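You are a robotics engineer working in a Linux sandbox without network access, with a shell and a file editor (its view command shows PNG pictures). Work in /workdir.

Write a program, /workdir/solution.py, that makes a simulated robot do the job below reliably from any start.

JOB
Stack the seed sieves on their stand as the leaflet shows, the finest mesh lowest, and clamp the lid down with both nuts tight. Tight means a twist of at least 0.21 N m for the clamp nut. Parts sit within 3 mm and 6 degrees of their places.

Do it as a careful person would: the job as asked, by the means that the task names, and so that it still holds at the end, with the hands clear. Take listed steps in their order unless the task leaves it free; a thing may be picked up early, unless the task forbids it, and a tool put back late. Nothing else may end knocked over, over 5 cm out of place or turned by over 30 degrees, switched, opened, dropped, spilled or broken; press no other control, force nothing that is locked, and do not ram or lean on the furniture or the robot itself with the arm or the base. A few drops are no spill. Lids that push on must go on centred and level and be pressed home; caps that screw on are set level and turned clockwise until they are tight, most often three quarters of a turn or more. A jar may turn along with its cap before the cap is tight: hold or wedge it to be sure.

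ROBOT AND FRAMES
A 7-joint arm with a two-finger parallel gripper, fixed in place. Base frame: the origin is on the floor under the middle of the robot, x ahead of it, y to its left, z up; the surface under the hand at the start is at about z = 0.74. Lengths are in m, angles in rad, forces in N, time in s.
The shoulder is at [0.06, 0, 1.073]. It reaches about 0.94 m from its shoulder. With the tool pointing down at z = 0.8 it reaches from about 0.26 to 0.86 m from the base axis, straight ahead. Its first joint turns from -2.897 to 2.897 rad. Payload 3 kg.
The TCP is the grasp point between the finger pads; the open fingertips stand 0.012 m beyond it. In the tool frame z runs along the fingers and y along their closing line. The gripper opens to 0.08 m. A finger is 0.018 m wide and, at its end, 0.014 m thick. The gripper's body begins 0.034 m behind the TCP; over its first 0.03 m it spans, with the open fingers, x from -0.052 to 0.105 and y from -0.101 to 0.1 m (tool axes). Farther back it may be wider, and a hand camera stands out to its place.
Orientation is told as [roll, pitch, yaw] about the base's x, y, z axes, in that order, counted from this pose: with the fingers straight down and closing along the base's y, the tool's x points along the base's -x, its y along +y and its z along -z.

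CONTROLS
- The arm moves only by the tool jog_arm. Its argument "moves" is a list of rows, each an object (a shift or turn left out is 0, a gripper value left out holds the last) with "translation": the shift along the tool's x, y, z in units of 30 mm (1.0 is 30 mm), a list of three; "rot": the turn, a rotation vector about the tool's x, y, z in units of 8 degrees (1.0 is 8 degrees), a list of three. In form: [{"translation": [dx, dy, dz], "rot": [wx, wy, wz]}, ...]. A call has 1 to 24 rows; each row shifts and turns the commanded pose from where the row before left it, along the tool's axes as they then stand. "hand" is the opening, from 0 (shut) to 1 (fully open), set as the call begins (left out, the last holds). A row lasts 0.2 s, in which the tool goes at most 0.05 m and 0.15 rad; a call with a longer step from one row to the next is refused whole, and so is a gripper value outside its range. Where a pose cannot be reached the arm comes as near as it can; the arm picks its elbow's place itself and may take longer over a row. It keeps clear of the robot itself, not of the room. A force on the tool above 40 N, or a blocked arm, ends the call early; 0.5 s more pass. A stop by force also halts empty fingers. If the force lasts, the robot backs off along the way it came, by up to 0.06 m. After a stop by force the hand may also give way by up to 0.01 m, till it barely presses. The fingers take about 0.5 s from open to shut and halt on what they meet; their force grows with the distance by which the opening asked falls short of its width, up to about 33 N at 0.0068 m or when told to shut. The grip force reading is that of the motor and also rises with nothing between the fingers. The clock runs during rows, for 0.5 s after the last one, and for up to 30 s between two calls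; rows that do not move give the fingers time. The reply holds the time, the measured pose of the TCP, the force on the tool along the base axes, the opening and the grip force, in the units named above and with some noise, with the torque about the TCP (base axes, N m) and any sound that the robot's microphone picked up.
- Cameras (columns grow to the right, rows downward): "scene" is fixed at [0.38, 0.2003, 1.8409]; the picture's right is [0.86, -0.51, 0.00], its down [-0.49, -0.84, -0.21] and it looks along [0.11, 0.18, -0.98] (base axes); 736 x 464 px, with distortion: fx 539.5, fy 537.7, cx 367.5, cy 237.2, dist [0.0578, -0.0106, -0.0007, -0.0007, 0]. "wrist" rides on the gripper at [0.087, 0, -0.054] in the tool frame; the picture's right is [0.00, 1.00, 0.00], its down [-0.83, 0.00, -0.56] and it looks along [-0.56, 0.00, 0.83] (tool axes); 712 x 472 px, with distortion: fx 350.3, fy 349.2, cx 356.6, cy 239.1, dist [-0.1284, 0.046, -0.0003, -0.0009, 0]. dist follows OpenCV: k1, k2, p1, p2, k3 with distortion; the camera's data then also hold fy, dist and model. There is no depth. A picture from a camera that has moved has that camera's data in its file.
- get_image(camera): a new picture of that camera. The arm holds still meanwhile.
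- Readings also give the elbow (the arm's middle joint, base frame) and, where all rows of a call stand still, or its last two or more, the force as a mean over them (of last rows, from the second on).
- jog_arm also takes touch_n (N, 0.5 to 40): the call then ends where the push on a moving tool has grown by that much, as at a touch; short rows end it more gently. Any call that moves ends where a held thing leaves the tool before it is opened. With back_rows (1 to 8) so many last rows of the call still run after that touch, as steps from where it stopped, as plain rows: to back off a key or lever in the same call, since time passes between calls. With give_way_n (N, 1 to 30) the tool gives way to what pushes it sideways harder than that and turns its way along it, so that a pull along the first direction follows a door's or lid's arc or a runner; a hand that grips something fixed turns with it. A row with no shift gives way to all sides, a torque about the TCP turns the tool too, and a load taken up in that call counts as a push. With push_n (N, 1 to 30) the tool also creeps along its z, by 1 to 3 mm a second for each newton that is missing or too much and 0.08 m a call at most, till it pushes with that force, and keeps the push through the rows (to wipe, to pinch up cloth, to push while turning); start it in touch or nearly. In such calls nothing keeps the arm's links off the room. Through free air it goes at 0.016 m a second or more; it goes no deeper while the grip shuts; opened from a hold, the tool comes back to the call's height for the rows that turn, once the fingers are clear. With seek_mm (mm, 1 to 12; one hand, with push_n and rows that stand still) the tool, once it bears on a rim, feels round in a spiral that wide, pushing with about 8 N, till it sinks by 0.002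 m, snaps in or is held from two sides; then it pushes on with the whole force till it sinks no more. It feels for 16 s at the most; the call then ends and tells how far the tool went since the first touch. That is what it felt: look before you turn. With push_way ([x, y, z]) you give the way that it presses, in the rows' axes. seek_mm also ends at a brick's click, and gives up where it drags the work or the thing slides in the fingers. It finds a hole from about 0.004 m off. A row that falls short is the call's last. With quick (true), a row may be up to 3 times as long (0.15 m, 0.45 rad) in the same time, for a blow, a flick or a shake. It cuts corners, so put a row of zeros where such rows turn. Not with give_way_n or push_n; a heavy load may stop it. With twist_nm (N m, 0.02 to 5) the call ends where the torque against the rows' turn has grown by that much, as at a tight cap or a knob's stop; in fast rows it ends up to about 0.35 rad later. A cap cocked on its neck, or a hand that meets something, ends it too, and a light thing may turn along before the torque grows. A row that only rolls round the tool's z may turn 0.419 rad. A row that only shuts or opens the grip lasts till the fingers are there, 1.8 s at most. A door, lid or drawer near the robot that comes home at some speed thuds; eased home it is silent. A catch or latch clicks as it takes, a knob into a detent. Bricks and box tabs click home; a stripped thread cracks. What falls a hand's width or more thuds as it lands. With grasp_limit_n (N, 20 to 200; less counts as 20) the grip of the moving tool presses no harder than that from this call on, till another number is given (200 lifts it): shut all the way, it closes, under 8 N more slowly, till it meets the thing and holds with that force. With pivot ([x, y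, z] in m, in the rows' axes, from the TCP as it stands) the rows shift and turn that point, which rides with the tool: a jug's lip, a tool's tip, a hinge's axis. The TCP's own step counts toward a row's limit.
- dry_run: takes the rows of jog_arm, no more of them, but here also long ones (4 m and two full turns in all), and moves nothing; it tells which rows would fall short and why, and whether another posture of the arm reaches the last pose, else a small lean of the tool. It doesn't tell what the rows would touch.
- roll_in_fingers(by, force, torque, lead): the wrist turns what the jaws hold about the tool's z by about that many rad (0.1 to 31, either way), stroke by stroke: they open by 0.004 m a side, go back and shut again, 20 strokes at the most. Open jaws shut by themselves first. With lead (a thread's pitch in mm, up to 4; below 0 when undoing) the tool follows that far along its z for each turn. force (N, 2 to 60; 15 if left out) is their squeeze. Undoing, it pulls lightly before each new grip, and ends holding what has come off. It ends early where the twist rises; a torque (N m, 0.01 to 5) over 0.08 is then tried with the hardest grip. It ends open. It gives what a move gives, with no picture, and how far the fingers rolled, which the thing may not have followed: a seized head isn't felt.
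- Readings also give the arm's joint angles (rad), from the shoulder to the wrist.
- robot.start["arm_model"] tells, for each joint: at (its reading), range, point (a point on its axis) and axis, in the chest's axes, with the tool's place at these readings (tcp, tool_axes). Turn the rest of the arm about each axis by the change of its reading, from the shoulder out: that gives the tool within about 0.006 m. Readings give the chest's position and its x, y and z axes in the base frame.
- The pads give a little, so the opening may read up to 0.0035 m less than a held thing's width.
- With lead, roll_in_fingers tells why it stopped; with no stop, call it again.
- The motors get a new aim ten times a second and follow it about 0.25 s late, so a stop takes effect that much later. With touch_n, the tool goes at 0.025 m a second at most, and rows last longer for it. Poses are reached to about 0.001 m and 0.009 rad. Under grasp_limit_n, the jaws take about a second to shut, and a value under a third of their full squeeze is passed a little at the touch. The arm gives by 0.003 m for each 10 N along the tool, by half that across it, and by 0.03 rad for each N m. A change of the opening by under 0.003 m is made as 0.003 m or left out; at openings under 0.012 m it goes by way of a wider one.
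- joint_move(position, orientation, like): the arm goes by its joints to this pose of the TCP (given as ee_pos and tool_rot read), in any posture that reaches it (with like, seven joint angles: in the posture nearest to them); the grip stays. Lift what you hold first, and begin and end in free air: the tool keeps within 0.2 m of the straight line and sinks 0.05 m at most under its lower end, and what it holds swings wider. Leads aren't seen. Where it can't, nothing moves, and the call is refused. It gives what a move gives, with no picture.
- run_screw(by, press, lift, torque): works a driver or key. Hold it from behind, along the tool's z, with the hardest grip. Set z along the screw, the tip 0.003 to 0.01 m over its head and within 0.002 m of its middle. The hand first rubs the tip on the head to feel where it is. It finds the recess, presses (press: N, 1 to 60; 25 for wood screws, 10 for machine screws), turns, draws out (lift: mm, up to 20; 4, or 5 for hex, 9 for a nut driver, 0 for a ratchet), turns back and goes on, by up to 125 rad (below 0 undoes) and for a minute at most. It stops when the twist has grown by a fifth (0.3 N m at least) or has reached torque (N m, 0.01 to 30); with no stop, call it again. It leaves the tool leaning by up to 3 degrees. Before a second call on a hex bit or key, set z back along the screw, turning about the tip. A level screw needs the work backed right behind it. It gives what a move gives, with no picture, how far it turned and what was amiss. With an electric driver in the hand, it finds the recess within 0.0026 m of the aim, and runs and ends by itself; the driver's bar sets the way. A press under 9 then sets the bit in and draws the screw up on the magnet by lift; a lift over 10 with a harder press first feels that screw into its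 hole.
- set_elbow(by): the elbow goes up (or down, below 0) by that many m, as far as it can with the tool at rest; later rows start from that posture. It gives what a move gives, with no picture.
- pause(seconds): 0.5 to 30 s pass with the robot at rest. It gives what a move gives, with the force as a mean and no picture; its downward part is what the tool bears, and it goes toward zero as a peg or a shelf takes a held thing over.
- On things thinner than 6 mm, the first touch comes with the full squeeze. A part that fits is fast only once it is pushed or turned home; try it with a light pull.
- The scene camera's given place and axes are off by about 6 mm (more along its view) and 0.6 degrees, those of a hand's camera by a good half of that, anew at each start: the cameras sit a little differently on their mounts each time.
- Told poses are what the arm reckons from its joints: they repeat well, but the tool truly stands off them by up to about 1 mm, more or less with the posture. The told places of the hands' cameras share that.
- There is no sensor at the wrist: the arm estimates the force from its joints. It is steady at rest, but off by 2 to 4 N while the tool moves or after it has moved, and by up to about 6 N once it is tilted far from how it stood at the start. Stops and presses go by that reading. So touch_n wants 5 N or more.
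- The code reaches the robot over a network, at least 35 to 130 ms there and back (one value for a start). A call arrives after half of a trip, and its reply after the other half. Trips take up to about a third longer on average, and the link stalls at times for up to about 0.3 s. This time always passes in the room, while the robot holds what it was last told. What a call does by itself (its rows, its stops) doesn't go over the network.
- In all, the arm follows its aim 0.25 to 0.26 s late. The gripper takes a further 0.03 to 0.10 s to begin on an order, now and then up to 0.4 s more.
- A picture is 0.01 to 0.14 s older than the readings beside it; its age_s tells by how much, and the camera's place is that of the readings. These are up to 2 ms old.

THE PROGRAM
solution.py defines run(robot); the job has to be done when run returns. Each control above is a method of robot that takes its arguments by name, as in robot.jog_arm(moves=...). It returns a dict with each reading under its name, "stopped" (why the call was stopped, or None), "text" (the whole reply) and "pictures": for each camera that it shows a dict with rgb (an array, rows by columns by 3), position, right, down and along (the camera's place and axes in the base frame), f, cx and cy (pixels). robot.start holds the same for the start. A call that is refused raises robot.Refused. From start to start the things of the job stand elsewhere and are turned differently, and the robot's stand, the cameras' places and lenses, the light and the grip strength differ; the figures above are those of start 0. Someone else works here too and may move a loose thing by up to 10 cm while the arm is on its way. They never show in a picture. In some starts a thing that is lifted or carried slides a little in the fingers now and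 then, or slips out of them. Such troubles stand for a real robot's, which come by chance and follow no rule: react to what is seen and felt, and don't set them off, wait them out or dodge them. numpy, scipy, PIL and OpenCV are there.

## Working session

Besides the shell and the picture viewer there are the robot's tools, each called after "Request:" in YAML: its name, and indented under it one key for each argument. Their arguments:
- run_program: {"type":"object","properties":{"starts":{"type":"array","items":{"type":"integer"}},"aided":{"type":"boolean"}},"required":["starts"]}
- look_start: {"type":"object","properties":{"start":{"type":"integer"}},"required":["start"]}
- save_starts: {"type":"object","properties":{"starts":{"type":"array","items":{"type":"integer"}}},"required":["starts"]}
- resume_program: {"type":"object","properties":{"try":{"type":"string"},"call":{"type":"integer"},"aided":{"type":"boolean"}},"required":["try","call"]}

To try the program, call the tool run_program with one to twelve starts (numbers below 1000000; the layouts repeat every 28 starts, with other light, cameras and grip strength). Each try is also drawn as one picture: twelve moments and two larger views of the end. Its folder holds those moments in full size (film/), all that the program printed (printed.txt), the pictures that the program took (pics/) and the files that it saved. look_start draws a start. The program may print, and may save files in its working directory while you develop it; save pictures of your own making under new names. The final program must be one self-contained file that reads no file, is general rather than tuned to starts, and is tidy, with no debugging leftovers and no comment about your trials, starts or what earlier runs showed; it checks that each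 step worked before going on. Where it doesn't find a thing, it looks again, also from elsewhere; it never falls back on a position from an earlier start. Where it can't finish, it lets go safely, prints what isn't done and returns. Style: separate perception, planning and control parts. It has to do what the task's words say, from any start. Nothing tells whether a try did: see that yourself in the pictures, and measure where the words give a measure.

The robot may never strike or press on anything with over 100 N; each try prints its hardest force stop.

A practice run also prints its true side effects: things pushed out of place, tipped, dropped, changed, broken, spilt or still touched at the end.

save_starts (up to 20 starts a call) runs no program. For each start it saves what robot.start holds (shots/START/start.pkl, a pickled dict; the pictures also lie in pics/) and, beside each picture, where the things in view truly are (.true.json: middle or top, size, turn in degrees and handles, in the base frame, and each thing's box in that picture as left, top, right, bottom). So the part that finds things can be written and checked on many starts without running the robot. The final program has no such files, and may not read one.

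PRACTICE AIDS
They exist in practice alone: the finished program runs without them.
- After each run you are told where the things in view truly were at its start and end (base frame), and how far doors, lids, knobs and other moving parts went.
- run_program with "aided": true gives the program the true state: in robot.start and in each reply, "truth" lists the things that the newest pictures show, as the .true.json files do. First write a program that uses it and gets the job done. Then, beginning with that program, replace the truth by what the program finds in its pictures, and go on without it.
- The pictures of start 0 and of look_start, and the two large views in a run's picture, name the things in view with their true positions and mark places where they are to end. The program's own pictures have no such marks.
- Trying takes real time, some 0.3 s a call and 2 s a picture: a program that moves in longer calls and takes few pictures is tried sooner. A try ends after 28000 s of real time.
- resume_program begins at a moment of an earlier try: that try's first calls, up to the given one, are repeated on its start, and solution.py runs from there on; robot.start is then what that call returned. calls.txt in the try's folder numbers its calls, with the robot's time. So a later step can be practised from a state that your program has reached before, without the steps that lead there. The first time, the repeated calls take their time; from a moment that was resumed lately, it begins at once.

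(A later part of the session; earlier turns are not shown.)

```bash
cd /workdir; cat > tab.py <<'E'
import json,pickle,numpy as np
for s in range(28):
    d=pickle.load(open(f'shots/{s}/start.pkl','rb'))
    t=json.load(open(f'shots/{s}/pics/000_scene.true.json'))['things']
    print('==',s,'ee',d['ee_pos'],d['tool_rot'],'chest',d['chest position'],'cam',d['pictures']['scene']['position'],d['pictures']['scene']['f'],d['pictures']['wrist']['f'], 'j',d['joint angles'])
    print('   ',' | '.join(f"{x['name'].replace('clamp ','').replace('sieve','s').replace('steel ','')} {x['centre'][0]:.2f},{x['centre'][1]:.2f} r{np.hypot(x['centre'][0]-.06,x['centre'][1]):.2f} z{x['foot_top_z'][0]}"+(f" y{x['yaw']}" if x['name'] in('sieve stand','clamp bar') else '')+(f" T{x['tilt']}" if x['tilt'] else '') for x in t))
E
python3 tab.py
```

```text
== 0 ee [0.4093, 0.281, 1.0106] [0.0, 0.0, 0.004] chest [0.0002, -0.0, 1.073] cam [0.38   0.2003 1.8409] 539.5 350.3 j [0.674, -0.218, 0.003, 2.482, 0.0, 0.878, 0.674]
    s stand 0.52,0.40 r0.61 z0.74 y-62.0 | catch pan 0.50,0.59 r0.74 z0.745 | blue s 0.30,0.71 r0.75 z0.745 | green s 0.45,0.68 r0.78 z0.745 | yellow s 0.41,0.53 r0.64 z0.745 | orange s 0.39,0.77 r0.84 z0.745 | red s 0.33,0.61 r0.67 z0.745 | s lid 0.62,0.26 r0.61 z0.745 | bar 0.66,0.11 r0.61 z0.753 y-58.0 | washer 0.73,0.14 r0.69 z0.753 | washer 0.76,0.09 r0.71 z0.753 | nut 0.86,0.14 r0.81 z0.745 | nut 0.74,0.27 r0.73 z0.745 | parts tray 0.70,0.19 r0.66 z0.74
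== 1 ee [0.478, 0.0839, 1.0352] [0.0, 0.0, 0.0] chest [0.0, -0.0002, 1.0732] cam [0.427  0.1148 1.8575] 628.0 350.3 j [0.194, -0.323, 0.003, 2.515, 0.002, 0.948, 0.197]
    s stand 0.65,0.17 r0.61 z0.74 y-82.0 | catch pan 0.70,0.40 r0.75 z0.745 | blue s 0.55,0.58 r0.77 z0.745 | green s 0.68,0.50 r0.80 z0.745 | yellow s 0.59,0.38 r0.65 z0.745 | orange s 0.66,0.60 r0.85 z0.745 | red s 0.57,0.48 r0.70 z0.745 | s lid 0.74,0.02 r0.68 z0.745 | bar 0.71,-0.15 r0.66 z0.753 y-79.0 | washer 0.79,-0.14 r0.74 z0.753 | washer 0.80,-0.20 r0.76 z0.753 | nut 0.83,-0.07 r0.78 z0.745 | nut 0.89,-0.18 r0.85 z0.745 | parts tray 0.77,-0.08 r0.71 z0.74
== 2 ee [0.4288, 0.3511, 1.0226] [-0.002, 0.0, 0.0] chest [-0.0001, 0.0, 1.0729] cam [0.152  0.1373 1.8716] 628.0 350.3 j [0.757, -0.058, 0.003, 2.269, 0.0, 0.93, 0.761]
    s stand 0.43,0.43 r0.57 z0.74 y-41.0 | catch pan 0.40,0.63 r0.71 z0.745 | blue s 0.18,0.71 r0.72 z0.745 | green s 0.33,0.71 r0.76 z0.745 | yellow s 0.32,0.56 r0.61 z0.745 | orange s 0.26,0.79 r0.81 z0.745 | red s 0.08,0.55 r0.55 z0.74 | s lid 0.65,0.34 r0.68 z0.745 | bar 0.63,0.17 r0.60 z0.753 y-48.0 | washer 0.70,0.22 r0.67 z0.753 | washer 0.74,0.17 r0.70 z0.753 | nut 0.84,0.24 r0.82 z0.736 T19 | nut 0.74,0.28 r0.73 z0.745 | parts tray 0.65,0.26 r0.65 z0.74 | s leaflet 0.66,0.62 r0.86 z0.74 | s tray 0.29,0.67 r0.71 z0.74
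== 3 ee [0.4974, -0.0382, 1.1014] [0.0, 0.0, 0.0] chest [-0.0002, -0.0, 1.0731] cam [0.3994 0.2359 1.8245] 628.0 350.3 j [-0.047, -0.351, -0.037, 2.365, -0.016, 1.127, -0.075]
    s stand 0.56,0.38 r0.63 z0.74 y-63.0 | catch pan 0.56,0.57 r0.76 z0.745 | blue s 0.33,0.70 r0.75 z0.745 | green s 0.50,0.66 r0.79 z0.745 | yellow s 0.47,0.50 r0.64 z0.745 | orange s 0.45,0.75 r0.84 z0.745 | red s 0.41,0.60 r0.69 z0.745 | s lid 0.69,0.25 r0.67 z0.745 | bar 0.71,0.08 r0.65 z0.753 y-58.0 | washer 0.78,0.11 r0.73 z0.753 | washer 0.81,0.06 r0.75 z0.753 | nut 0.79,0.20 r0.76 z0.745 | nut 0.83,0.18 r0.79 z0.745
== 4 ee [0.5011, -0.1307, 1.1042] [0.0, 0.0, 0.0] chest [0.0001, -0.0001, 1.0729] cam [0.2303 0.2876 1.8947] 401.0 350.3 j [-0.009, -0.298, -0.258, 2.295, -0.082, 1.134, -0.222]
    s stand 0.51,0.13 r0.47 z0.74 y-79.0 | catch pan 0.51,0.43 r0.62 z0.745 | blue s 0.49,0.52 r0.68 z0.745 | green s 0.62,0.43 r0.70 z0.745 | yellow s 0.52,0.32 r0.56 z0.745 | orange s 0.60,0.54 r0.76 z0.745 | red s 0.33,0.39 r0.47 z0.74 | s lid 0.65,-0.07 r0.60 z0.745 | bar 0.56,-0.18 r0.53 z0.753 y-83.0 | washer 0.64,-0.18 r0.61 z0.753 | washer 0.65,-0.24 r0.64 z0.753 | nut 0.77,-0.15 r0.72 z0.736 T18 | nut 0.87,-0.22 r0.84 z0.74 | parts tray 0.63,-0.12 r0.58 z0.74
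== 5 ee [0.3562, 0.2632, 1.0989] [0.0, 0.0, 0.0] chest [-0.0001, -0.0001, 1.073] cam [0.2817 0.2958 1.8552] 613.9 350.3 j [0.773, -0.489, -0.042, 2.489, -0.021, 1.141, 0.745]
    s stand 0.49,0.41 r0.60 z0.74 y-55.0 | catch pan 0.43,0.60 r0.70 z0.745 | blue s 0.23,0.72 r0.74 z0.745 | green s 0.38,0.69 r0.76 z0.745 | yellow s 0.34,0.54 r0.61 z0.745 | orange s 0.32,0.78 r0.82 z0.745 | red s 0.28,0.63 r0.67 z0.745 | s lid 0.55,0.24 r0.55 z0.745 | bar 0.61,0.11 r0.56 z0.753 y-57.0 | washer 0.68,0.15 r0.64 z0.753 | washer 0.72,0.10 r0.66 z0.753 | nut 0.84,0.14 r0.79 z0.737 T18 | nut 0.78,0.24 r0.76 z0.74
== 6 ee [0.4813, 0.059, 1.0225] [0.0, 0.0, 0.0] chest [-0.0, -0.0, 1.0731] cam [0.2676 0.1914 1.852 ] 447.7 350.3 j [0.127, -0.305, 0.01, 2.534, 0.003, 0.913, 0.136]
    s stand 0.53,-0.03 r0.47 z0.74 y-92.0 | catch pan 0.67,0.15 r0.63 z0.745 | blue s 0.57,0.36 r0.63 z0.745 | green s 0.68,0.25 r0.67 z0.745 | yellow s 0.55,0.19 r0.53 z0.745 | orange s 0.68,0.36 r0.72 z0.745 | red s 0.46,0.31 r0.51 z0.74 | s lid 0.61,-0.22 r0.60 z0.745 | bar 0.54,-0.34 r0.59 z0.753 y-92.0 | washer 0.62,-0.36 r0.66 z0.753 | washer 0.61,-0.42 r0.69 z0.753 | nut 0.71,-0.37 r0.75 z0.745 | nut 0.74,-0.48 r0.83 z0.74 | s tray 0.62,0.25 r0.62 z0.74 | s leaflet 0.89,0.00 r0.83 z0.74
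== 7 ee [0.3667, 0.3172, 1.044] [-0.001, 0.0, 0.002] chest [-0.0003, -0.0001, 1.073] cam [ 0.2302 -0.136   1.8342] 628.0 350.3 j [0.794, -0.286, 0.007, 2.457, 0.0, 0.972, 0.799]
    s stand 0.55,0.14 r0.51 z0.74 y-81.0 | catch pan 0.59,0.33 r0.62 z0.745 | blue s 0.44,0.51 r0.63 z0.745 | green s 0.57,0.43 r0.67 z0.745 | yellow s 0.48,0.30 r0.52 z0.745 | orange s 0.54,0.55 r0.73 z0.745 | red s 0.26,0.43 r0.48 z0.74 | s lid 0.58,-0.01 r0.52 z0.745 | bar 0.59,-0.18 r0.56 z0.753 y-76.0 | washer 0.67,-0.17 r0.63 z0.753 | washer 0.69,-0.23 r0.66 z0.753 | nut 0.69,0.00 r0.63 z0.745 | nut 0.80,-0.16 r0.76 z0.74 | s tray 0.51,0.42 r0.62 z0.74
== 8 ee [0.225, 0.4503, 1.1066] [0.0, -0.002, 0.003] chest [0.0, 0.0002, 1.0729] cam [0.4    0.6473 1.4448] 332.2 350.3 j [1.213, -0.23, 0.007, 2.234, 0.0, 1.138, 1.215]
    s stand 0.60,0.21 r0.58 z0.74 y-70.0 | catch pan 0.69,0.41 r0.75 z0.745 | blue s 0.54,0.59 r0.76 z0.745 | green s 0.67,0.51 r0.80 z0.745 | yellow s 0.56,0.38 r0.63 z0.745 | orange s 0.65,0.61 r0.85 z0.745 | red s 0.56,0.49 r0.70 z0.745 | s lid 0.72,-0.04 r0.66 z0.745 | bar 0.65,-0.12 r0.61 z0.753 y-80.0 | washer 0.73,-0.11 r0.68 z0.753 | washer 0.74,-0.17 r0.71 z0.753 | nut 0.86,-0.08 r0.80 z0.74 | nut 0.76,0.10 r0.71 z0.745
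== 9 ee [0.0408, 0.4414, 1.1059] [0.0, 0.0, 0.0] chest [-0.0001, -0.0001, 1.0729] cam [0.224  0.2423 1.8443] 566.9 350.3 j [1.07, -0.394, 0.492, 2.342, 0.199, 1.159, 1.449]
    s stand 0.41,0.39 r0.52 z0.74 y-40.0 | catch pan 0.40,0.60 r0.69 z0.745 | blue s 0.18,0.69 r0.70 z0.745 | green s 0.33,0.68 r0.73 z0.745 | yellow s 0.31,0.53 r0.59 z0.745 | orange s 0.26,0.76 r0.79 z0.745 | red s 0.23,0.59 r0.62 z0.745 | s lid 0.65,0.31 r0.66 z0.745 | bar 0.66,0.13 r0.62 z0.753 y-45.0 | washer 0.73,0.18 r0.69 z0.753 | washer 0.77,0.13 r0.72 z0.753 | nut 0.85,0.20 r0.81 z0.745 | nut 0.72,0.28 r0.71 z0.745
== 10 ee [0.2956, 0.4709, 1.0125] [0.0, 0.0, -0.002] chest [0.0001, -0.0, 1.0729] cam [0.4167 0.037  1.7812] 494.4 350.3 j [1.103, 0.005, 0.003, 2.222, 0.0, 0.915, 1.108]
    s stand 0.55,0.39 r0.63 z0.74 y-62.0 | catch pan 0.51,0.57 r0.73 z0.745 | blue s 0.21,0.52 r0.55 z0.74 | green s 0.46,0.66 r0.77 z0.745 | yellow s 0.42,0.51 r0.62 z0.745 | orange s 0.40,0.75 r0.82 z0.745 | red s 0.36,0.60 r0.67 z0.745 | s lid 0.72,0.22 r0.69 z0.745 | bar 0.69,0.08 r0.63 z0.753 y-52.0 | washer 0.75,0.12 r0.70 z0.753 | washer 0.79,0.07 r0.73 z0.753 | nut 0.85,0.19 r0.82 z0.737 T19 | nut 0.85,0.12 r0.79 z0.745 | s tray 0.41,0.63 r0.72 z0.74
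== 11 ee [0.39, 0.2888, 1.0881] [0.0, 0.0, 0.002] chest [0.0, 0.0001, 1.073] cam [0.3293 0.0989 1.8589] 628.0 350.3 j [0.716, -0.342, 0.003, 2.391, 0.0, 1.093, 0.717]
    s stand 0.57,0.16 r0.53 z0.74 y-84.0 | catch pan 0.66,0.34 r0.69 z0.745 | blue s 0.35,0.47 r0.55 z0.74 | green s 0.66,0.45 r0.75 z0.745 | yellow s 0.53,0.35 r0.58 z0.745 | orange s 0.66,0.55 r0.82 z0.745 | red s 0.55,0.45 r0.67 z0.745 | s lid 0.66,-0.03 r0.60 z0.745 | bar 0.53,-0.16 r0.49 z0.753 y-91.0 | washer 0.61,-0.17 r0.57 z0.753 | washer 0.61,-0.23 r0.59 z0.753 | nut 0.74,-0.17 r0.70 z0.74 | nut 0.71,-0.29 r0.71 z0.74 | s tray 0.61,0.45 r0.71 z0.74
== 12 ee [0.3693, 0.2679, 1.0841] [0.0, -0.002, 0.003] chest [0.0, -0.0001, 1.073] cam [ 0.3553 -0.0124  1.8456] 628.0 350.3 j [0.7, -0.435, 0.012, 2.484, 0.005, 1.091, 0.707]
    s stand 0.54,0.07 r0.49 z0.74 y-84.0 | catch pan 0.66,0.24 r0.64 z0.745 | blue s 0.54,0.45 r0.66 z0.745 | green s 0.65,0.35 r0.69 z0.745 | yellow s 0.55,0.24 r0.54 z0.745 | orange s 0.65,0.45 r0.74 z0.745 | red s 0.54,0.34 r0.59 z0.745 | s lid 0.67,-0.14 r0.62 z0.745 | bar 0.54,-0.26 r0.54 z0.753 y-89.0 | washer 0.62,-0.27 r0.62 z0.753 | washer 0.62,-0.33 r0.64 z0.753 | nut 0.72,-0.26 r0.71 z0.745 | nut 0.74,-0.34 r0.76 z0.738 T17 | s tray 0.60,0.34 r0.64 z0.74
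== 13 ee [0.3691, 0.1607, 1.0402] [0.0, -0.002, -0.004] chest [0.0001, -0.0, 1.0732] cam [0.3046 0.1448 1.9184] 628.0 350.3 j [0.456, -0.597, 0.024, 2.726, 0.016, 1.011, 0.471]
    s stand 0.47,0.34 r0.53 z0.74 y-54.0 | catch pan 0.48,0.55 r0.69 z0.745 | blue s 0.27,0.65 r0.68 z0.745 | green s 0.42,0.64 r0.73 z0.745 | yellow s 0.39,0.49 r0.59 z0.745 | orange s 0.36,0.72 r0.78 z0.745 | red s 0.17,0.48 r0.50 z0.74 | s lid 0.63,0.24 r0.62 z0.745 | bar 0.65,0.06 r0.59 z0.753 y-56.0 | washer 0.72,0.10 r0.67 z0.753 | washer 0.75,0.05 r0.69 z0.753 | nut 0.78,0.19 r0.74 z0.745 | nut 0.88,0.07 r0.83 z0.738 T17 | parts tray 0.68,0.15 r0.64 z0.74
== 14 ee [0.3762, 0.184, 1.1001] [0.0, 0.0, 0.0] chest [0.0, 0.0002, 1.0731] cam [ 0.5397 -0.1234  1.6418] 547.9 350.3 j [0.48, -0.592, 0.042, 2.564, 0.024, 1.169, 0.504]
    s stand 0.40,0.47 r0.58 z0.74 y-33.0 | catch pan 0.34,0.67 r0.73 z0.745 | green s 0.26,0.74 r0.76 z0.745 | yellow s 0.27,0.58 r0.62 z0.745 | orange s 0.17,0.81 r0.82 z0.745 | s lid 0.54,0.37 r0.61 z0.745 | bar 0.65,0.25 r0.64 z0.753 y-38.0 | washer 0.71,0.31 r0.71 z0.753 | washer 0.75,0.27 r0.74 z0.753 | nut 0.81,0.33 r0.82 z0.745 | nut 0.72,0.42 r0.78 z0.745
== 15 ee [0.4376, 0.0962, 1.0011] [0.0, 0.0, 0.0] chest [0.0, 0.0, 1.0729] cam [ 0.3414 -0.0392  1.8737] 627.0 350.3 j [0.227, -0.387, 0.023, 2.67, 0.012, 0.857, 0.241]
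    s stand 0.61,-0.01 r0.55 z0.74 y-102.0 | catch pan 0.71,0.17 r0.67 z0.745 | blue s 0.61,0.38 r0.67 z0.745 | green s 0.64,0.28 r0.64 z0.745 | yellow s 0.60,0.17 r0.57 z0.745 | orange s 0.72,0.38 r0.76 z0.745 | red s 0.51,0.27 r0.52 z0.739 T3 | s lid 0.65,-0.26 r0.64 z0.745 | bar 0.53,-0.34 r0.58 z0.753 y-95.0 | washer 0.61,-0.35 r0.66 z0.753 | washer 0.61,-0.41 r0.69 z0.753 | nut 0.74,-0.33 r0.76 z0.737 T17 | nut 0.66,-0.45 r0.75 z0.745 | s tray 0.66,0.27 r0.66 z0.74
== 16 ee [0.0237, 0.4191, 1.0815] [0.0, 0.0, 0.0] chest [-0.0, -0.0001, 1.0731] cam [0.3322 0.1706 1.7761] 581.0 350.3 j [1.077, -0.459, 0.532, 2.447, 0.253, 1.11, 1.447]
    s stand 0.30,0.52 r0.58 z0.74 y-31.0 | catch pan 0.23,0.72 r0.74 z0.745 | blue s 0.01,0.74 r0.74 z0.745 | green s 0.15,0.78 r0.78 z0.745 | yellow s 0.19,0.63 r0.64 z0.745 | orange s 0.06,0.83 r0.83 z0.745 | red s 0.10,0.69 r0.69 z0.745 | s lid 0.54,0.49 r0.69 z0.745 | bar 0.60,0.36 r0.65 z0.753 y-31.0 | washer 0.65,0.43 r0.73 z0.753 | washer 0.70,0.40 r0.75 z0.753 | nut 0.65,0.54 r0.80 z0.745 | nut 0.72,0.54 r0.85 z0.74
== 17 ee [-0.0744, 0.4577, 1.0539] [0.0, 0.0, 0.0] chest [-0.0, -0.0, 1.0731] cam [0.1778 0.2789 1.8515] 628.0 350.3 j [0.916, -0.309, 0.895, 2.325, 0.279, 1.033, 1.641]
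    s stand 0.36,0.55 r0.62 z0.74 y-39.0 | catch pan 0.25,0.71 r0.73 z0.745 | blue s 0.03,0.61 r0.61 z0.74 T3 | green s 0.17,0.77 r0.78 z0.745 | yellow s 0.18,0.62 r0.63 z0.745 | orange s 0.09,0.84 r0.84 z0.745 | red s 0.10,0.69 r0.69 z0.745 | s lid 0.56,0.43 r0.66 z0.745 | bar 0.58,0.30 r0.60 z0.753 y-38.0 | washer 0.64,0.36 r0.68 z0.753 | washer 0.68,0.32 r0.70 z0.753 | nut 0.79,0.37 r0.82 z0.736 T18 | nut 0.73,0.38 r0.77 z0.745
== 18 ee [0.432, 0.22, 1.0433] [0.0, 0.0, 0.0] chest [0.0, -0.0001, 1.0729] cam [-6.000e-04 -3.765e-01  1.418e+00] 628.0 350.3 j [0.524, -0.314, 0.009, 2.485, 0.003, 0.97, 0.531]
    s stand 0.56,0.18 r0.53 z0.74 y-83.0 | catch pan 0.67,0.37 r0.71 z0.745 | blue s 0.38,0.45 r0.55 z0.74 | green s 0.66,0.47 r0.76 z0.745 | yellow s 0.56,0.36 r0.61 z0.745 | orange s 0.61,0.59 r0.81 z0.745 | red s 0.55,0.46 r0.67 z0.745 | s lid 0.67,-0.04 r0.61 z0.745 | bar 0.59,-0.14 r0.54 z0.753 y-84.0 | washer 0.67,-0.14 r0.62 z0.753 | washer 0.67,-0.20 r0.65 z0.753 | nut 0.71,0.07 r0.66 z0.745 | nut 0.75,-0.22 r0.72 z0.745 | s tray 0.60,0.47 r0.72 z0.74
== 19 ee [0.4706, -0.0861, 1.0297] [0.0, -0.002, 0.002] chest [0.0, -0.0001, 1.0731] cam [ 0.1887 -0.0174  1.7925] 628.0 350.3 j [-0.138, -0.337, -0.068, 2.545, -0.028, 0.934, -0.187]
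    s stand 0.56,0.01 r0.50 z0.74 y-93.0 | catch pan 0.65,0.18 r0.62 z0.745 | blue s 0.54,0.39 r0.62 z0.745 | green s 0.65,0.29 r0.66 z0.745 | yellow s 0.54,0.18 r0.51 z0.745 | orange s 0.65,0.41 r0.72 z0.745 | red s 0.54,0.29 r0.56 z0.745 | s lid 0.64,-0.17 r0.61 z0.745 | bar 0.55,-0.32 r0.58 z0.753 y-89.0 | washer 0.63,-0.33 r0.65 z0.753 | washer 0.63,-0.39 r0.69 z0.753 | nut 0.76,-0.36 r0.78 z0.74 | nut 0.69,-0.27 r0.68 z0.745 | parts tray 0.62,-0.27 r0.62 z0.74
== 20 ee [0.4291, 0.2575, 1.0966] [-0.002, 0.0, 0.0] chest [0.0001, -0.0, 1.0729] cam [0.3314 0.2527 1.8624] 586.0 350.3 j [0.592, -0.314, 0.016, 2.342, 0.005, 1.114, 0.606]
    s stand 0.52,0.33 r0.56 z0.74 y-54.0 | catch pan 0.50,0.54 r0.70 z0.745 | blue s 0.28,0.64 r0.68 z0.745 | green s 0.43,0.63 r0.73 z0.745 | yellow s 0.41,0.48 r0.59 z0.745 | orange s 0.37,0.71 r0.77 z0.745 | red s 0.35,0.56 r0.63 z0.745 | s lid 0.69,0.26 r0.68 z0.745 | bar 0.70,0.07 r0.64 z0.753 y-52.0 | washer 0.77,0.11 r0.72 z0.753 | washer 0.80,0.07 r0.75 z0.753 | nut 0.84,0.18 r0.80 z0.745 | nut 0.94,0.10 r0.88 z0.74
== 21 ee [0.1495, 0.4189, 1.0856] [0.0, 0.0, 0.0] chest [-0.0001, -0.0, 1.0729] cam [0.302  0.1817 1.8788] 628.0 350.3 j [1.337, -0.372, 0.021, 2.424, 0.009, 1.089, 1.354]
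    s stand 0.60,0.33 r0.64 z0.74 y-49.0 | catch pan 0.56,0.52 r0.72 z0.745 | blue s 0.35,0.65 r0.71 z0.745 | green s 0.50,0.62 r0.76 z0.745 | yellow s 0.47,0.47 r0.63 z0.745 | orange s 0.44,0.71 r0.81 z0.745 | red s 0.25,0.50 r0.54 z0.74 | s lid 0.78,0.14 r0.73 z0.745 | bar 0.73,0.03 r0.68 z0.753 y-57.0 | washer 0.81,0.06 r0.75 z0.753 | washer 0.84,0.01 r0.78 z0.753 | nut 0.90,0.18 r0.85 z0.74 | nut 0.93,0.06 r0.87 z0.745
== 22 ee [0.5047, -0.1109, 1.0936] [0.0, 0.002, 0.002] chest [0.0001, 0.0001, 1.073] cam [ 0.108  -0.1509  2.1247] 628.0 350.3 j [-0.15, -0.284, -0.089, 2.321, -0.03, 1.107, -0.223]
    s stand 0.59,-0.02 r0.53 z0.74 y-98.0 | catch pan 0.67,0.15 r0.62 z0.745 | blue s 0.46,0.32 r0.51 z0.74 T3 | green s 0.67,0.26 r0.66 z0.745 | yellow s 0.56,0.16 r0.52 z0.745 | orange s 0.68,0.36 r0.72 z0.745 | red s 0.56,0.26 r0.57 z0.745 | s lid 0.64,-0.20 r0.61 z0.745 | bar 0.54,-0.34 r0.58 z0.753 y-92.0 | washer 0.62,-0.35 r0.66 z0.753 | washer 0.62,-0.41 r0.69 z0.753 | nut 0.70,-0.31 r0.71 z0.745 | nut 0.68,-0.43 r0.76 z0.745 | parts tray 0.61,-0.29 r0.62 z0.74
== 23 ee [0.3133, 0.4063, 1.0856] [-0.002, 0.002, -0.004] chest [-0.0, 0.0002, 1.073] cam [ 0.3202 -0.0604  1.8595] 628.0 350.3 j [1.009, -0.215, 0.003, 2.272, 0.002, 1.087, 1.016]
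    s stand 0.59,0.12 r0.54 z0.74 y-81.0 | catch pan 0.62,0.30 r0.64 z0.745 | blue s 0.47,0.48 r0.63 z0.745 | green s 0.60,0.40 r0.67 z0.745 | yellow s 0.52,0.31 r0.55 z0.745 | orange s 0.57,0.51 r0.72 z0.745 | red s 0.32,0.34 r0.43 z0.74 | s lid 0.69,-0.05 r0.63 z0.745 | bar 0.60,-0.21 r0.58 z0.753 y-77.0 | washer 0.68,-0.20 r0.66 z0.753 | washer 0.70,-0.26 r0.69 z0.753 | nut 0.75,-0.12 r0.70 z0.745 | nut 0.81,-0.21 r0.78 z0.736 T21 | s tray 0.54,0.39 r0.62 z0.74
== 24 ee [0.4708, 0.0053, 1.0931] [-0.002, 0.0, 0.0] chest [0.0002, -0.0, 1.073] cam [ 0.3277 -0.0421  1.9033] 628.0 350.3 j [0.005, -0.435, 0.009, 2.459, 0.002, 1.117, 0.01]
    s stand 0.55,-0.08 r0.49 z0.74 y-103.0 | catch pan 0.68,0.09 r0.63 z0.745 | blue s 0.57,0.30 r0.59 z0.745 | green s 0.67,0.40 r0.73 z0.74 T3 | yellow s 0.57,0.09 r0.52 z0.745 | orange s 0.68,0.30 r0.69 z0.745 | red s 0.57,0.19 r0.54 z0.745 | s lid 0.68,-0.24 r0.66 z0.745 | bar 0.56,-0.41 r0.64 z0.753 y-89.0 | washer 0.64,-0.41 r0.71 z0.753 | washer 0.64,-0.47 r0.75 z0.753 | nut 0.76,-0.53 r0.88 z0.736 T20 | nut 0.71,-0.35 r0.74 z0.745 | s tray 0.62,0.19 r0.59 z0.74
== 25 ee [0.4511, -0.2378, 1.085] [0.0, 0.0, 0.0] chest [-0.0001, 0.0, 1.0731] cam [0.2111 0.1689 1.7723] 575.0 350.3 j [0.33, -0.412, -0.805, 2.328, -0.325, 1.129, -0.288]
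    s stand 0.60,0.10 r0.55 z0.74 y-81.0 | catch pan 0.62,0.29 r0.63 z0.745 | blue s 0.47,0.47 r0.63 z0.745 | green s 0.60,0.39 r0.67 z0.745 | yellow s 0.51,0.27 r0.52 z0.745 | orange s 0.58,0.49 r0.72 z0.745 | red s 0.49,0.37 r0.57 z0.745 | s lid 0.58,-0.08 r0.53 z0.745 | bar 0.61,-0.23 r0.59 z0.753 y-78.0 | washer 0.69,-0.22 r0.67 z0.753 | washer 0.70,-0.28 r0.70 z0.753 | nut 0.76,-0.17 r0.72 z0.745 | nut 0.79,-0.09 r0.74 z0.74 | parts tray 0.67,-0.16 r0.63 z0.74
== 26 ee [0.1882, 0.4343, 1.0383] [0.0, 0.0, 0.0] chest [0.0, 0.0001, 1.073] cam [0.2538 0.2609 1.867 ] 628.0 350.3 j [1.274, -0.244, 0.009, 2.431, 0.003, 0.955, 1.281]
    s stand 0.50,0.41 r0.60 z0.74 y-52.0 | catch pan 0.47,0.60 r0.73 z0.745 | blue s 0.27,0.72 r0.75 z0.745 | green s 0.42,0.69 r0.78 z0.745 | yellow s 0.38,0.52 r0.61 z0.745 | orange s 0.25,0.82 r0.84 z0.74 T3 | red s 0.31,0.62 r0.67 z0.745 | s lid 0.64,0.29 r0.64 z0.745 | bar 0.63,0.11 r0.58 z0.753 y-58.0 | washer 0.70,0.14 r0.66 z0.753 | washer 0.73,0.09 r0.68 z0.753 | nut 0.76,0.18 r0.72 z0.745 | nut 0.81,0.14 r0.77 z0.745 | s tray 0.37,0.66 r0.73 z0.74
== 27 ee [0.3422, -0.2383, 1.0987] [0.0, 0.0, 0.0] chest [0.0, 0.0001, 1.0729] cam [0.3146 0.1276 1.9057] 628.0 350.3 j [-0.494, -0.588, -0.185, 2.557, -0.11, 1.168, -0.604]
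    s stand 0.57,0.07 r0.51 z0.74 y-77.0 | catch pan 0.63,0.58 r0.81 z0.74 | blue s 0.52,0.45 r0.64 z0.745 | green s 0.64,0.36 r0.68 z0.745 | yellow s 0.61,0.24 r0.60 z0.745 | orange s 0.62,0.46 r0.73 z0.745 | red s 0.53,0.34 r0.58 z0.745 | s lid 0.54,-0.13 r0.50 z0.745 | bar 0.56,-0.28 r0.57 z0.753 y-86.0 | washer 0.64,-0.28 r0.65 z0.753 | washer 0.65,-0.34 r0.68 z0.753 | nut 0.70,-0.35 r0.73 z0.745 | nut 0.71,-0.22 r0.69 z0.745
```

```bash
cd /workdir; mkdir -p dev; cat > dev/base.py <<'E'
import numpy as np, cv2
from scipy.spatial.transform import Rotation as Rot
R0=np.diag([-1.,1,-1])
def Rz(a): return Rot.from_rotvec([0,0,a]).as_matrix()
def Ry(a): return Rot.from_rotvec([0,a,0]).as_matrix()
def Rx(a): return Rot.from_rotvec([a,0,0]).as_matrix()
def rpy2R(r): return Rot.from_euler('xyz',r).as_matrix()@R0
def R2rpy(R): return Rot.from_matrix(R@R0.T).as_euler('xyz')
def tool(yaw,pitch=0,roll=0): return Rz(yaw)@Ry(pitch)@Rx(roll)@R0
class A:
    def __init__(s,robot):
        s.r=robot; s.upd(robot.start); s.sync()
    def upd(s,d):
        s.d=d
        if 'ee_pos' in d: s.p=np.array(d['ee_pos']); s.R=rpy2R(d['tool_rot'])
        return d
    def sync(s): s.cp=s.p.copy(); s.cR=s.R.copy()
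    def rows(s,p,R,step=.045,ang=.14,n=None):
        p0,Ra=s.cp,s.cR
        rv=Rot.from_matrix(Ra.T@R).as_rotvec()
        n=n or max(1,int(np.ceil(max(np.linalg.norm(p-p0)/step,np.linalg.norm(rv)/ang))))
        out=[];Rc=Ra
        for i in range(n):
            out.append({'translation':(Rc.T@(p-p0)/n/.03).tolist(),'rot':(rv/n/np.radians(8)).tolist()})
            Rc=Rc@Rot.from_rotvec(rv/n).as_matrix()
        return out
    def go(s,p,R=None,step=.045,**k):
        p=np.array(p,float); R=s.cR if R is None else R
        rows=s.rows(p,R,step)
        for i in range(0,len(rows),24):
            d=s.upd(s.r.jog_arm(moves=rows[i:i+24],**k))
            if d['stopped']:
                print('STOP',d['text']); s.sync(); return d
        s.cp,s.cR=p,R
        return d
    def hand(s,w,n=3,**k):
        return s.upd(s.r.jog_arm(moves=[{}]*n,hand=w/.08,**k))
    def pic(s,c='wrist'):
        return s.r.get_image(camera=c)
def truth(d,name):
    t=d['truth']
    if isinstance(t,dict): t=t['things']
    return [x for x in t if x['name']==name]
E
cat > dev/e1.py <<'E'
def run(robot):
    a=A(robot)
    print(robot.start.keys()); print(robot.start['truth'])
    st=truth(robot.start,'sieve stand')[0]
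    c=np.array(st['centre']); yaw=np.radians(st['yaw']+90)
    f=Rz(yaw)[:,0]; l=Rz(yaw)[:,1]
    def at(u,v,z): return np.array([c[0],c[1],0])+u*f+v*l+[0,0,z]
    d=a.go(at(-.05,0,1.1),tool(yaw)); print(d['text'],d.keys(),list(d['pictures']) if d.get('pictures') else None)
    d=a.pic(); print(d['text'],d.keys())
    # leaflet
    for v in (.1,-.1):
        d=a.go(at(.1,v,1.05),tool(yaw,-.5)); print(d['ee_pos'],d['tool_rot'],a.cp); a.pic()
    d=a.go(at(0,0,1.05),tool(yaw))
    for nm,h in (('red sieve',.06),('catch pan',.06),('blue sieve',.06),('sieve lid',.05),('steel washer',.04),('clamp nut',.04),('clamp bar',.06)):
        t=truth(robot.start,nm)[-1]['centre']
        a.go([t[0],t[1],1.05])
        d=a.go([t[0],t[1],t[2]+h]); print(nm,d['ee_pos'],d['tool_rot'],a.cp); a.pic()
        a.go([t[0],t[1],1.05])
    a.go(at(-.2,0,1.05))
    a.go(at(-.15,0,.95),tool(yaw,-.6)); a.pic(); a.pic('scene')
    a.go(at(-.15,0,.83),tool(yaw,-.8)); a.pic(); a.pic('scene')
E
cat dev/base.py dev/e1.py > solution.py
```

```text
(no output)
```

Request:
run_program:
  starts: [0]
  aided: true

```text
start 0: the program ran to its end; ended at 58 s after 42 calls; force stops 0; side effects: none; picture: runs/003_start0/film.png
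truly, at the start (base frame, m): sieve stand middle [0.522, 0.402, 0.846], turned -62.0 degrees; catch pan middle [0.503, 0.591, 0.76], turned -59.0 degrees; blue sieve middle [0.3, 0.713, 0.76], turned -59.0 degrees; green sieve middle [0.448, 0.68, 0.76], turned -59.0 degrees; yellow sieve middle [0.409, 0.533, 0.76], turned -59.0 degrees; orange sieve middle [0.394, 0.77, 0.76], turned -59.0 degrees; red sieve middle [0.332, 0.612, 0.76], turned -80.0 degrees; sieve lid middle [0.617, 0.257, 0.758], turned 130.0 degrees; clamp bar middle [0.659, 0.109, 0.758], turned -58.0 degrees; steel washer middle [0.732, 0.144, 0.754], turned -58.0 degrees; steel washer middle [0.764, 0.093, 0.754], turned -58.0 degrees; clamp nut middle [0.858, 0.135, 0.752], turned -131.0 degrees; clamp nut middle [0.741, 0.266, 0.752], turned -6.0 degrees; clamp parts tray middle [0.696, 0.192, 0.746], turned -58.0 degrees
truly, at the end (base frame, m): sieve stand middle [0.522, 0.402, 0.846], turned -62.0 degrees; catch pan middle [0.503, 0.591, 0.76], turned -59.0 degrees; blue sieve middle [0.3, 0.713, 0.76], turned -59.0 degrees; green sieve middle [0.448, 0.68, 0.76], turned -59.0 degrees; yellow sieve middle [0.409, 0.533, 0.76], turned -59.0 degrees; orange sieve middle [0.394, 0.77, 0.76], turned -59.0 degrees; red sieve middle [0.332, 0.612, 0.76], turned -80.0 degrees; sieve lid middle [0.617, 0.257, 0.758], turned 130.0 degrees; clamp bar middle [0.659, 0.109, 0.758], turned -58.0 degrees; steel washer middle [0.732, 0.144, 0.754], turned -58.0 degrees; steel washer middle [0.764, 0.093, 0.754], turned -58.0 degrees; clamp nut middle [0.858, 0.135, 0.752], turned -131.0 degrees; clamp nut middle [0.741, 0.266, 0.752], turned -6.0 degrees; sieve tray middle [0.402, 0.652, 0.744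], turned -59.0 degrees; clamp parts tray middle [0.696, 0.192, 0.746], turned -58.0 degrees
, 'yaw': -80.0, 'tilt': 0, 'foot_top_z': [0.745, 0.775]}, {'name': 'sieve lid', 'centre': [0.617, 0.257, 0.758], 'size': [0.076, 0.076, 0.027], 'yaw': 130.0, 'tilt': 0, 'foot_top_z': [0.745, 0.772]}, {'name': 'clamp bar', 'centre': [0.659, 0.109, 0.758], 'size': [0.162, 0.024, 0.01], 'yaw': -58.0, 'tilt': 0, 'foot_top_z': [0.753, 0.763]}, {'name': 'steel washer', 'centre': [0.732, 0.144, 0.754], 'size': [0.022, 0.022, 0.002], 'yaw': -58.0, 'tilt': 0, 'foot_top_z': [0.753, 0.755]}, {'name': 'steel washer', 'centre': [0.764, 0.093, 0.754], 'size': [0.022, 0.022, 0.002], 'yaw': -58.0, 'tilt': 0, 'foot_top_z': [0.753, 0.755]}, {'name': 'clamp nut', 'centre': [0.858, 0.135, 0.752], 'size': [0.028, 0.028, 0.015], 'yaw': -131.0, 'tilt': 0, 'foot_top_z': [0.745, 0.76]}, {'name': 'clamp nut', 'centre': [0.741, 0.266, 0.752], 'size': [0.028, 0.028, 0.015], 'yaw': -6.0, 'tilt': 0, 'foot_top_z': [0.745, 0.76]}, {'name': 'clamp parts tray', 'centre': [0.696, 0.192, 0.746], 'size': [0.33, 0.24, 0.013], 'yaw': -58.0, 'tilt': 0, 'foot_top_z': [0.74, 0.753]}]
time: 1.4
ee_pos: [0.4779, 0.3793, 1.1002]
tool_rot: [-0.004, 0.001, 0.489]
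ft_force: [-0.3, -0.3, -1.4]
torque: [-0.17, -0.05, -0.09]
width: 0.08
grasp_force: 0.1
joint angles: [0.714, 0.031, 0.024, 1.953, -0.003, 1.161, 0.251]
elbow: [0.128, 0.0623, 1.3861]
joints allow a turn about the tool's z of: [1.745, -3.84]
chest position: [0.0003, 0.0001, 1.073]
chest axes: [[1.0, 0.0, -0.0001], [0.0, 1.0, -0.0001], [0.0001, 0.0001, 1.0]] dict_keys(['stopped', 'text', 'time', 'ee_pos', 'tool_rot', 'ft_force', 'torque', 'width', 'grasp_force', 'joint angles', 'elbow', "joints allow a turn about the tool's z of", 'chest position', 'chest axes', 'truth', 'pictures']) None
taken dict_keys(['stopped', 'text', 'taken', 'truth', 'pictures'])
[0.5645, 0.5366, 1.0503] [-0.002, -0.496, 0.49] [0.5633476  0.53724192 1.05      ]
[0.6573, 0.3616, 1.0501] [-0.004, -0.496, 0.49] [0.65724192 0.3606524  1.05      ]
red sieve [0.3329, 0.6117, 0.8198] [-0.002, -0.002, 0.489] [0.332 0.612 0.82 ]
catch pan [0.5035, 0.5913, 0.8208] [0.0, -0.002, 0.489] [0.503 0.591 0.82 ]
blue sieve [0.3007, 0.7132, 0.821] [0.0, -0.002, 0.487] [0.3   0.713 0.82 ]
sieve lid [0.6181, 0.2573, 0.808] [0.0, -0.002, 0.487] [0.617 0.257 0.808]
steel washer [0.7654, 0.0929, 0.7945] [0.0, -0.003, 0.487] [0.764 0.093 0.794]
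clamp nut [0.7419, 0.2661, 0.7925] [0.0, -0.002, 0.487] [0.741 0.266 0.792]
clamp bar [0.6605, 0.1098, 0.8186] [0.0, -0.002, 0.489] [0.659 0.109 0.818]
```

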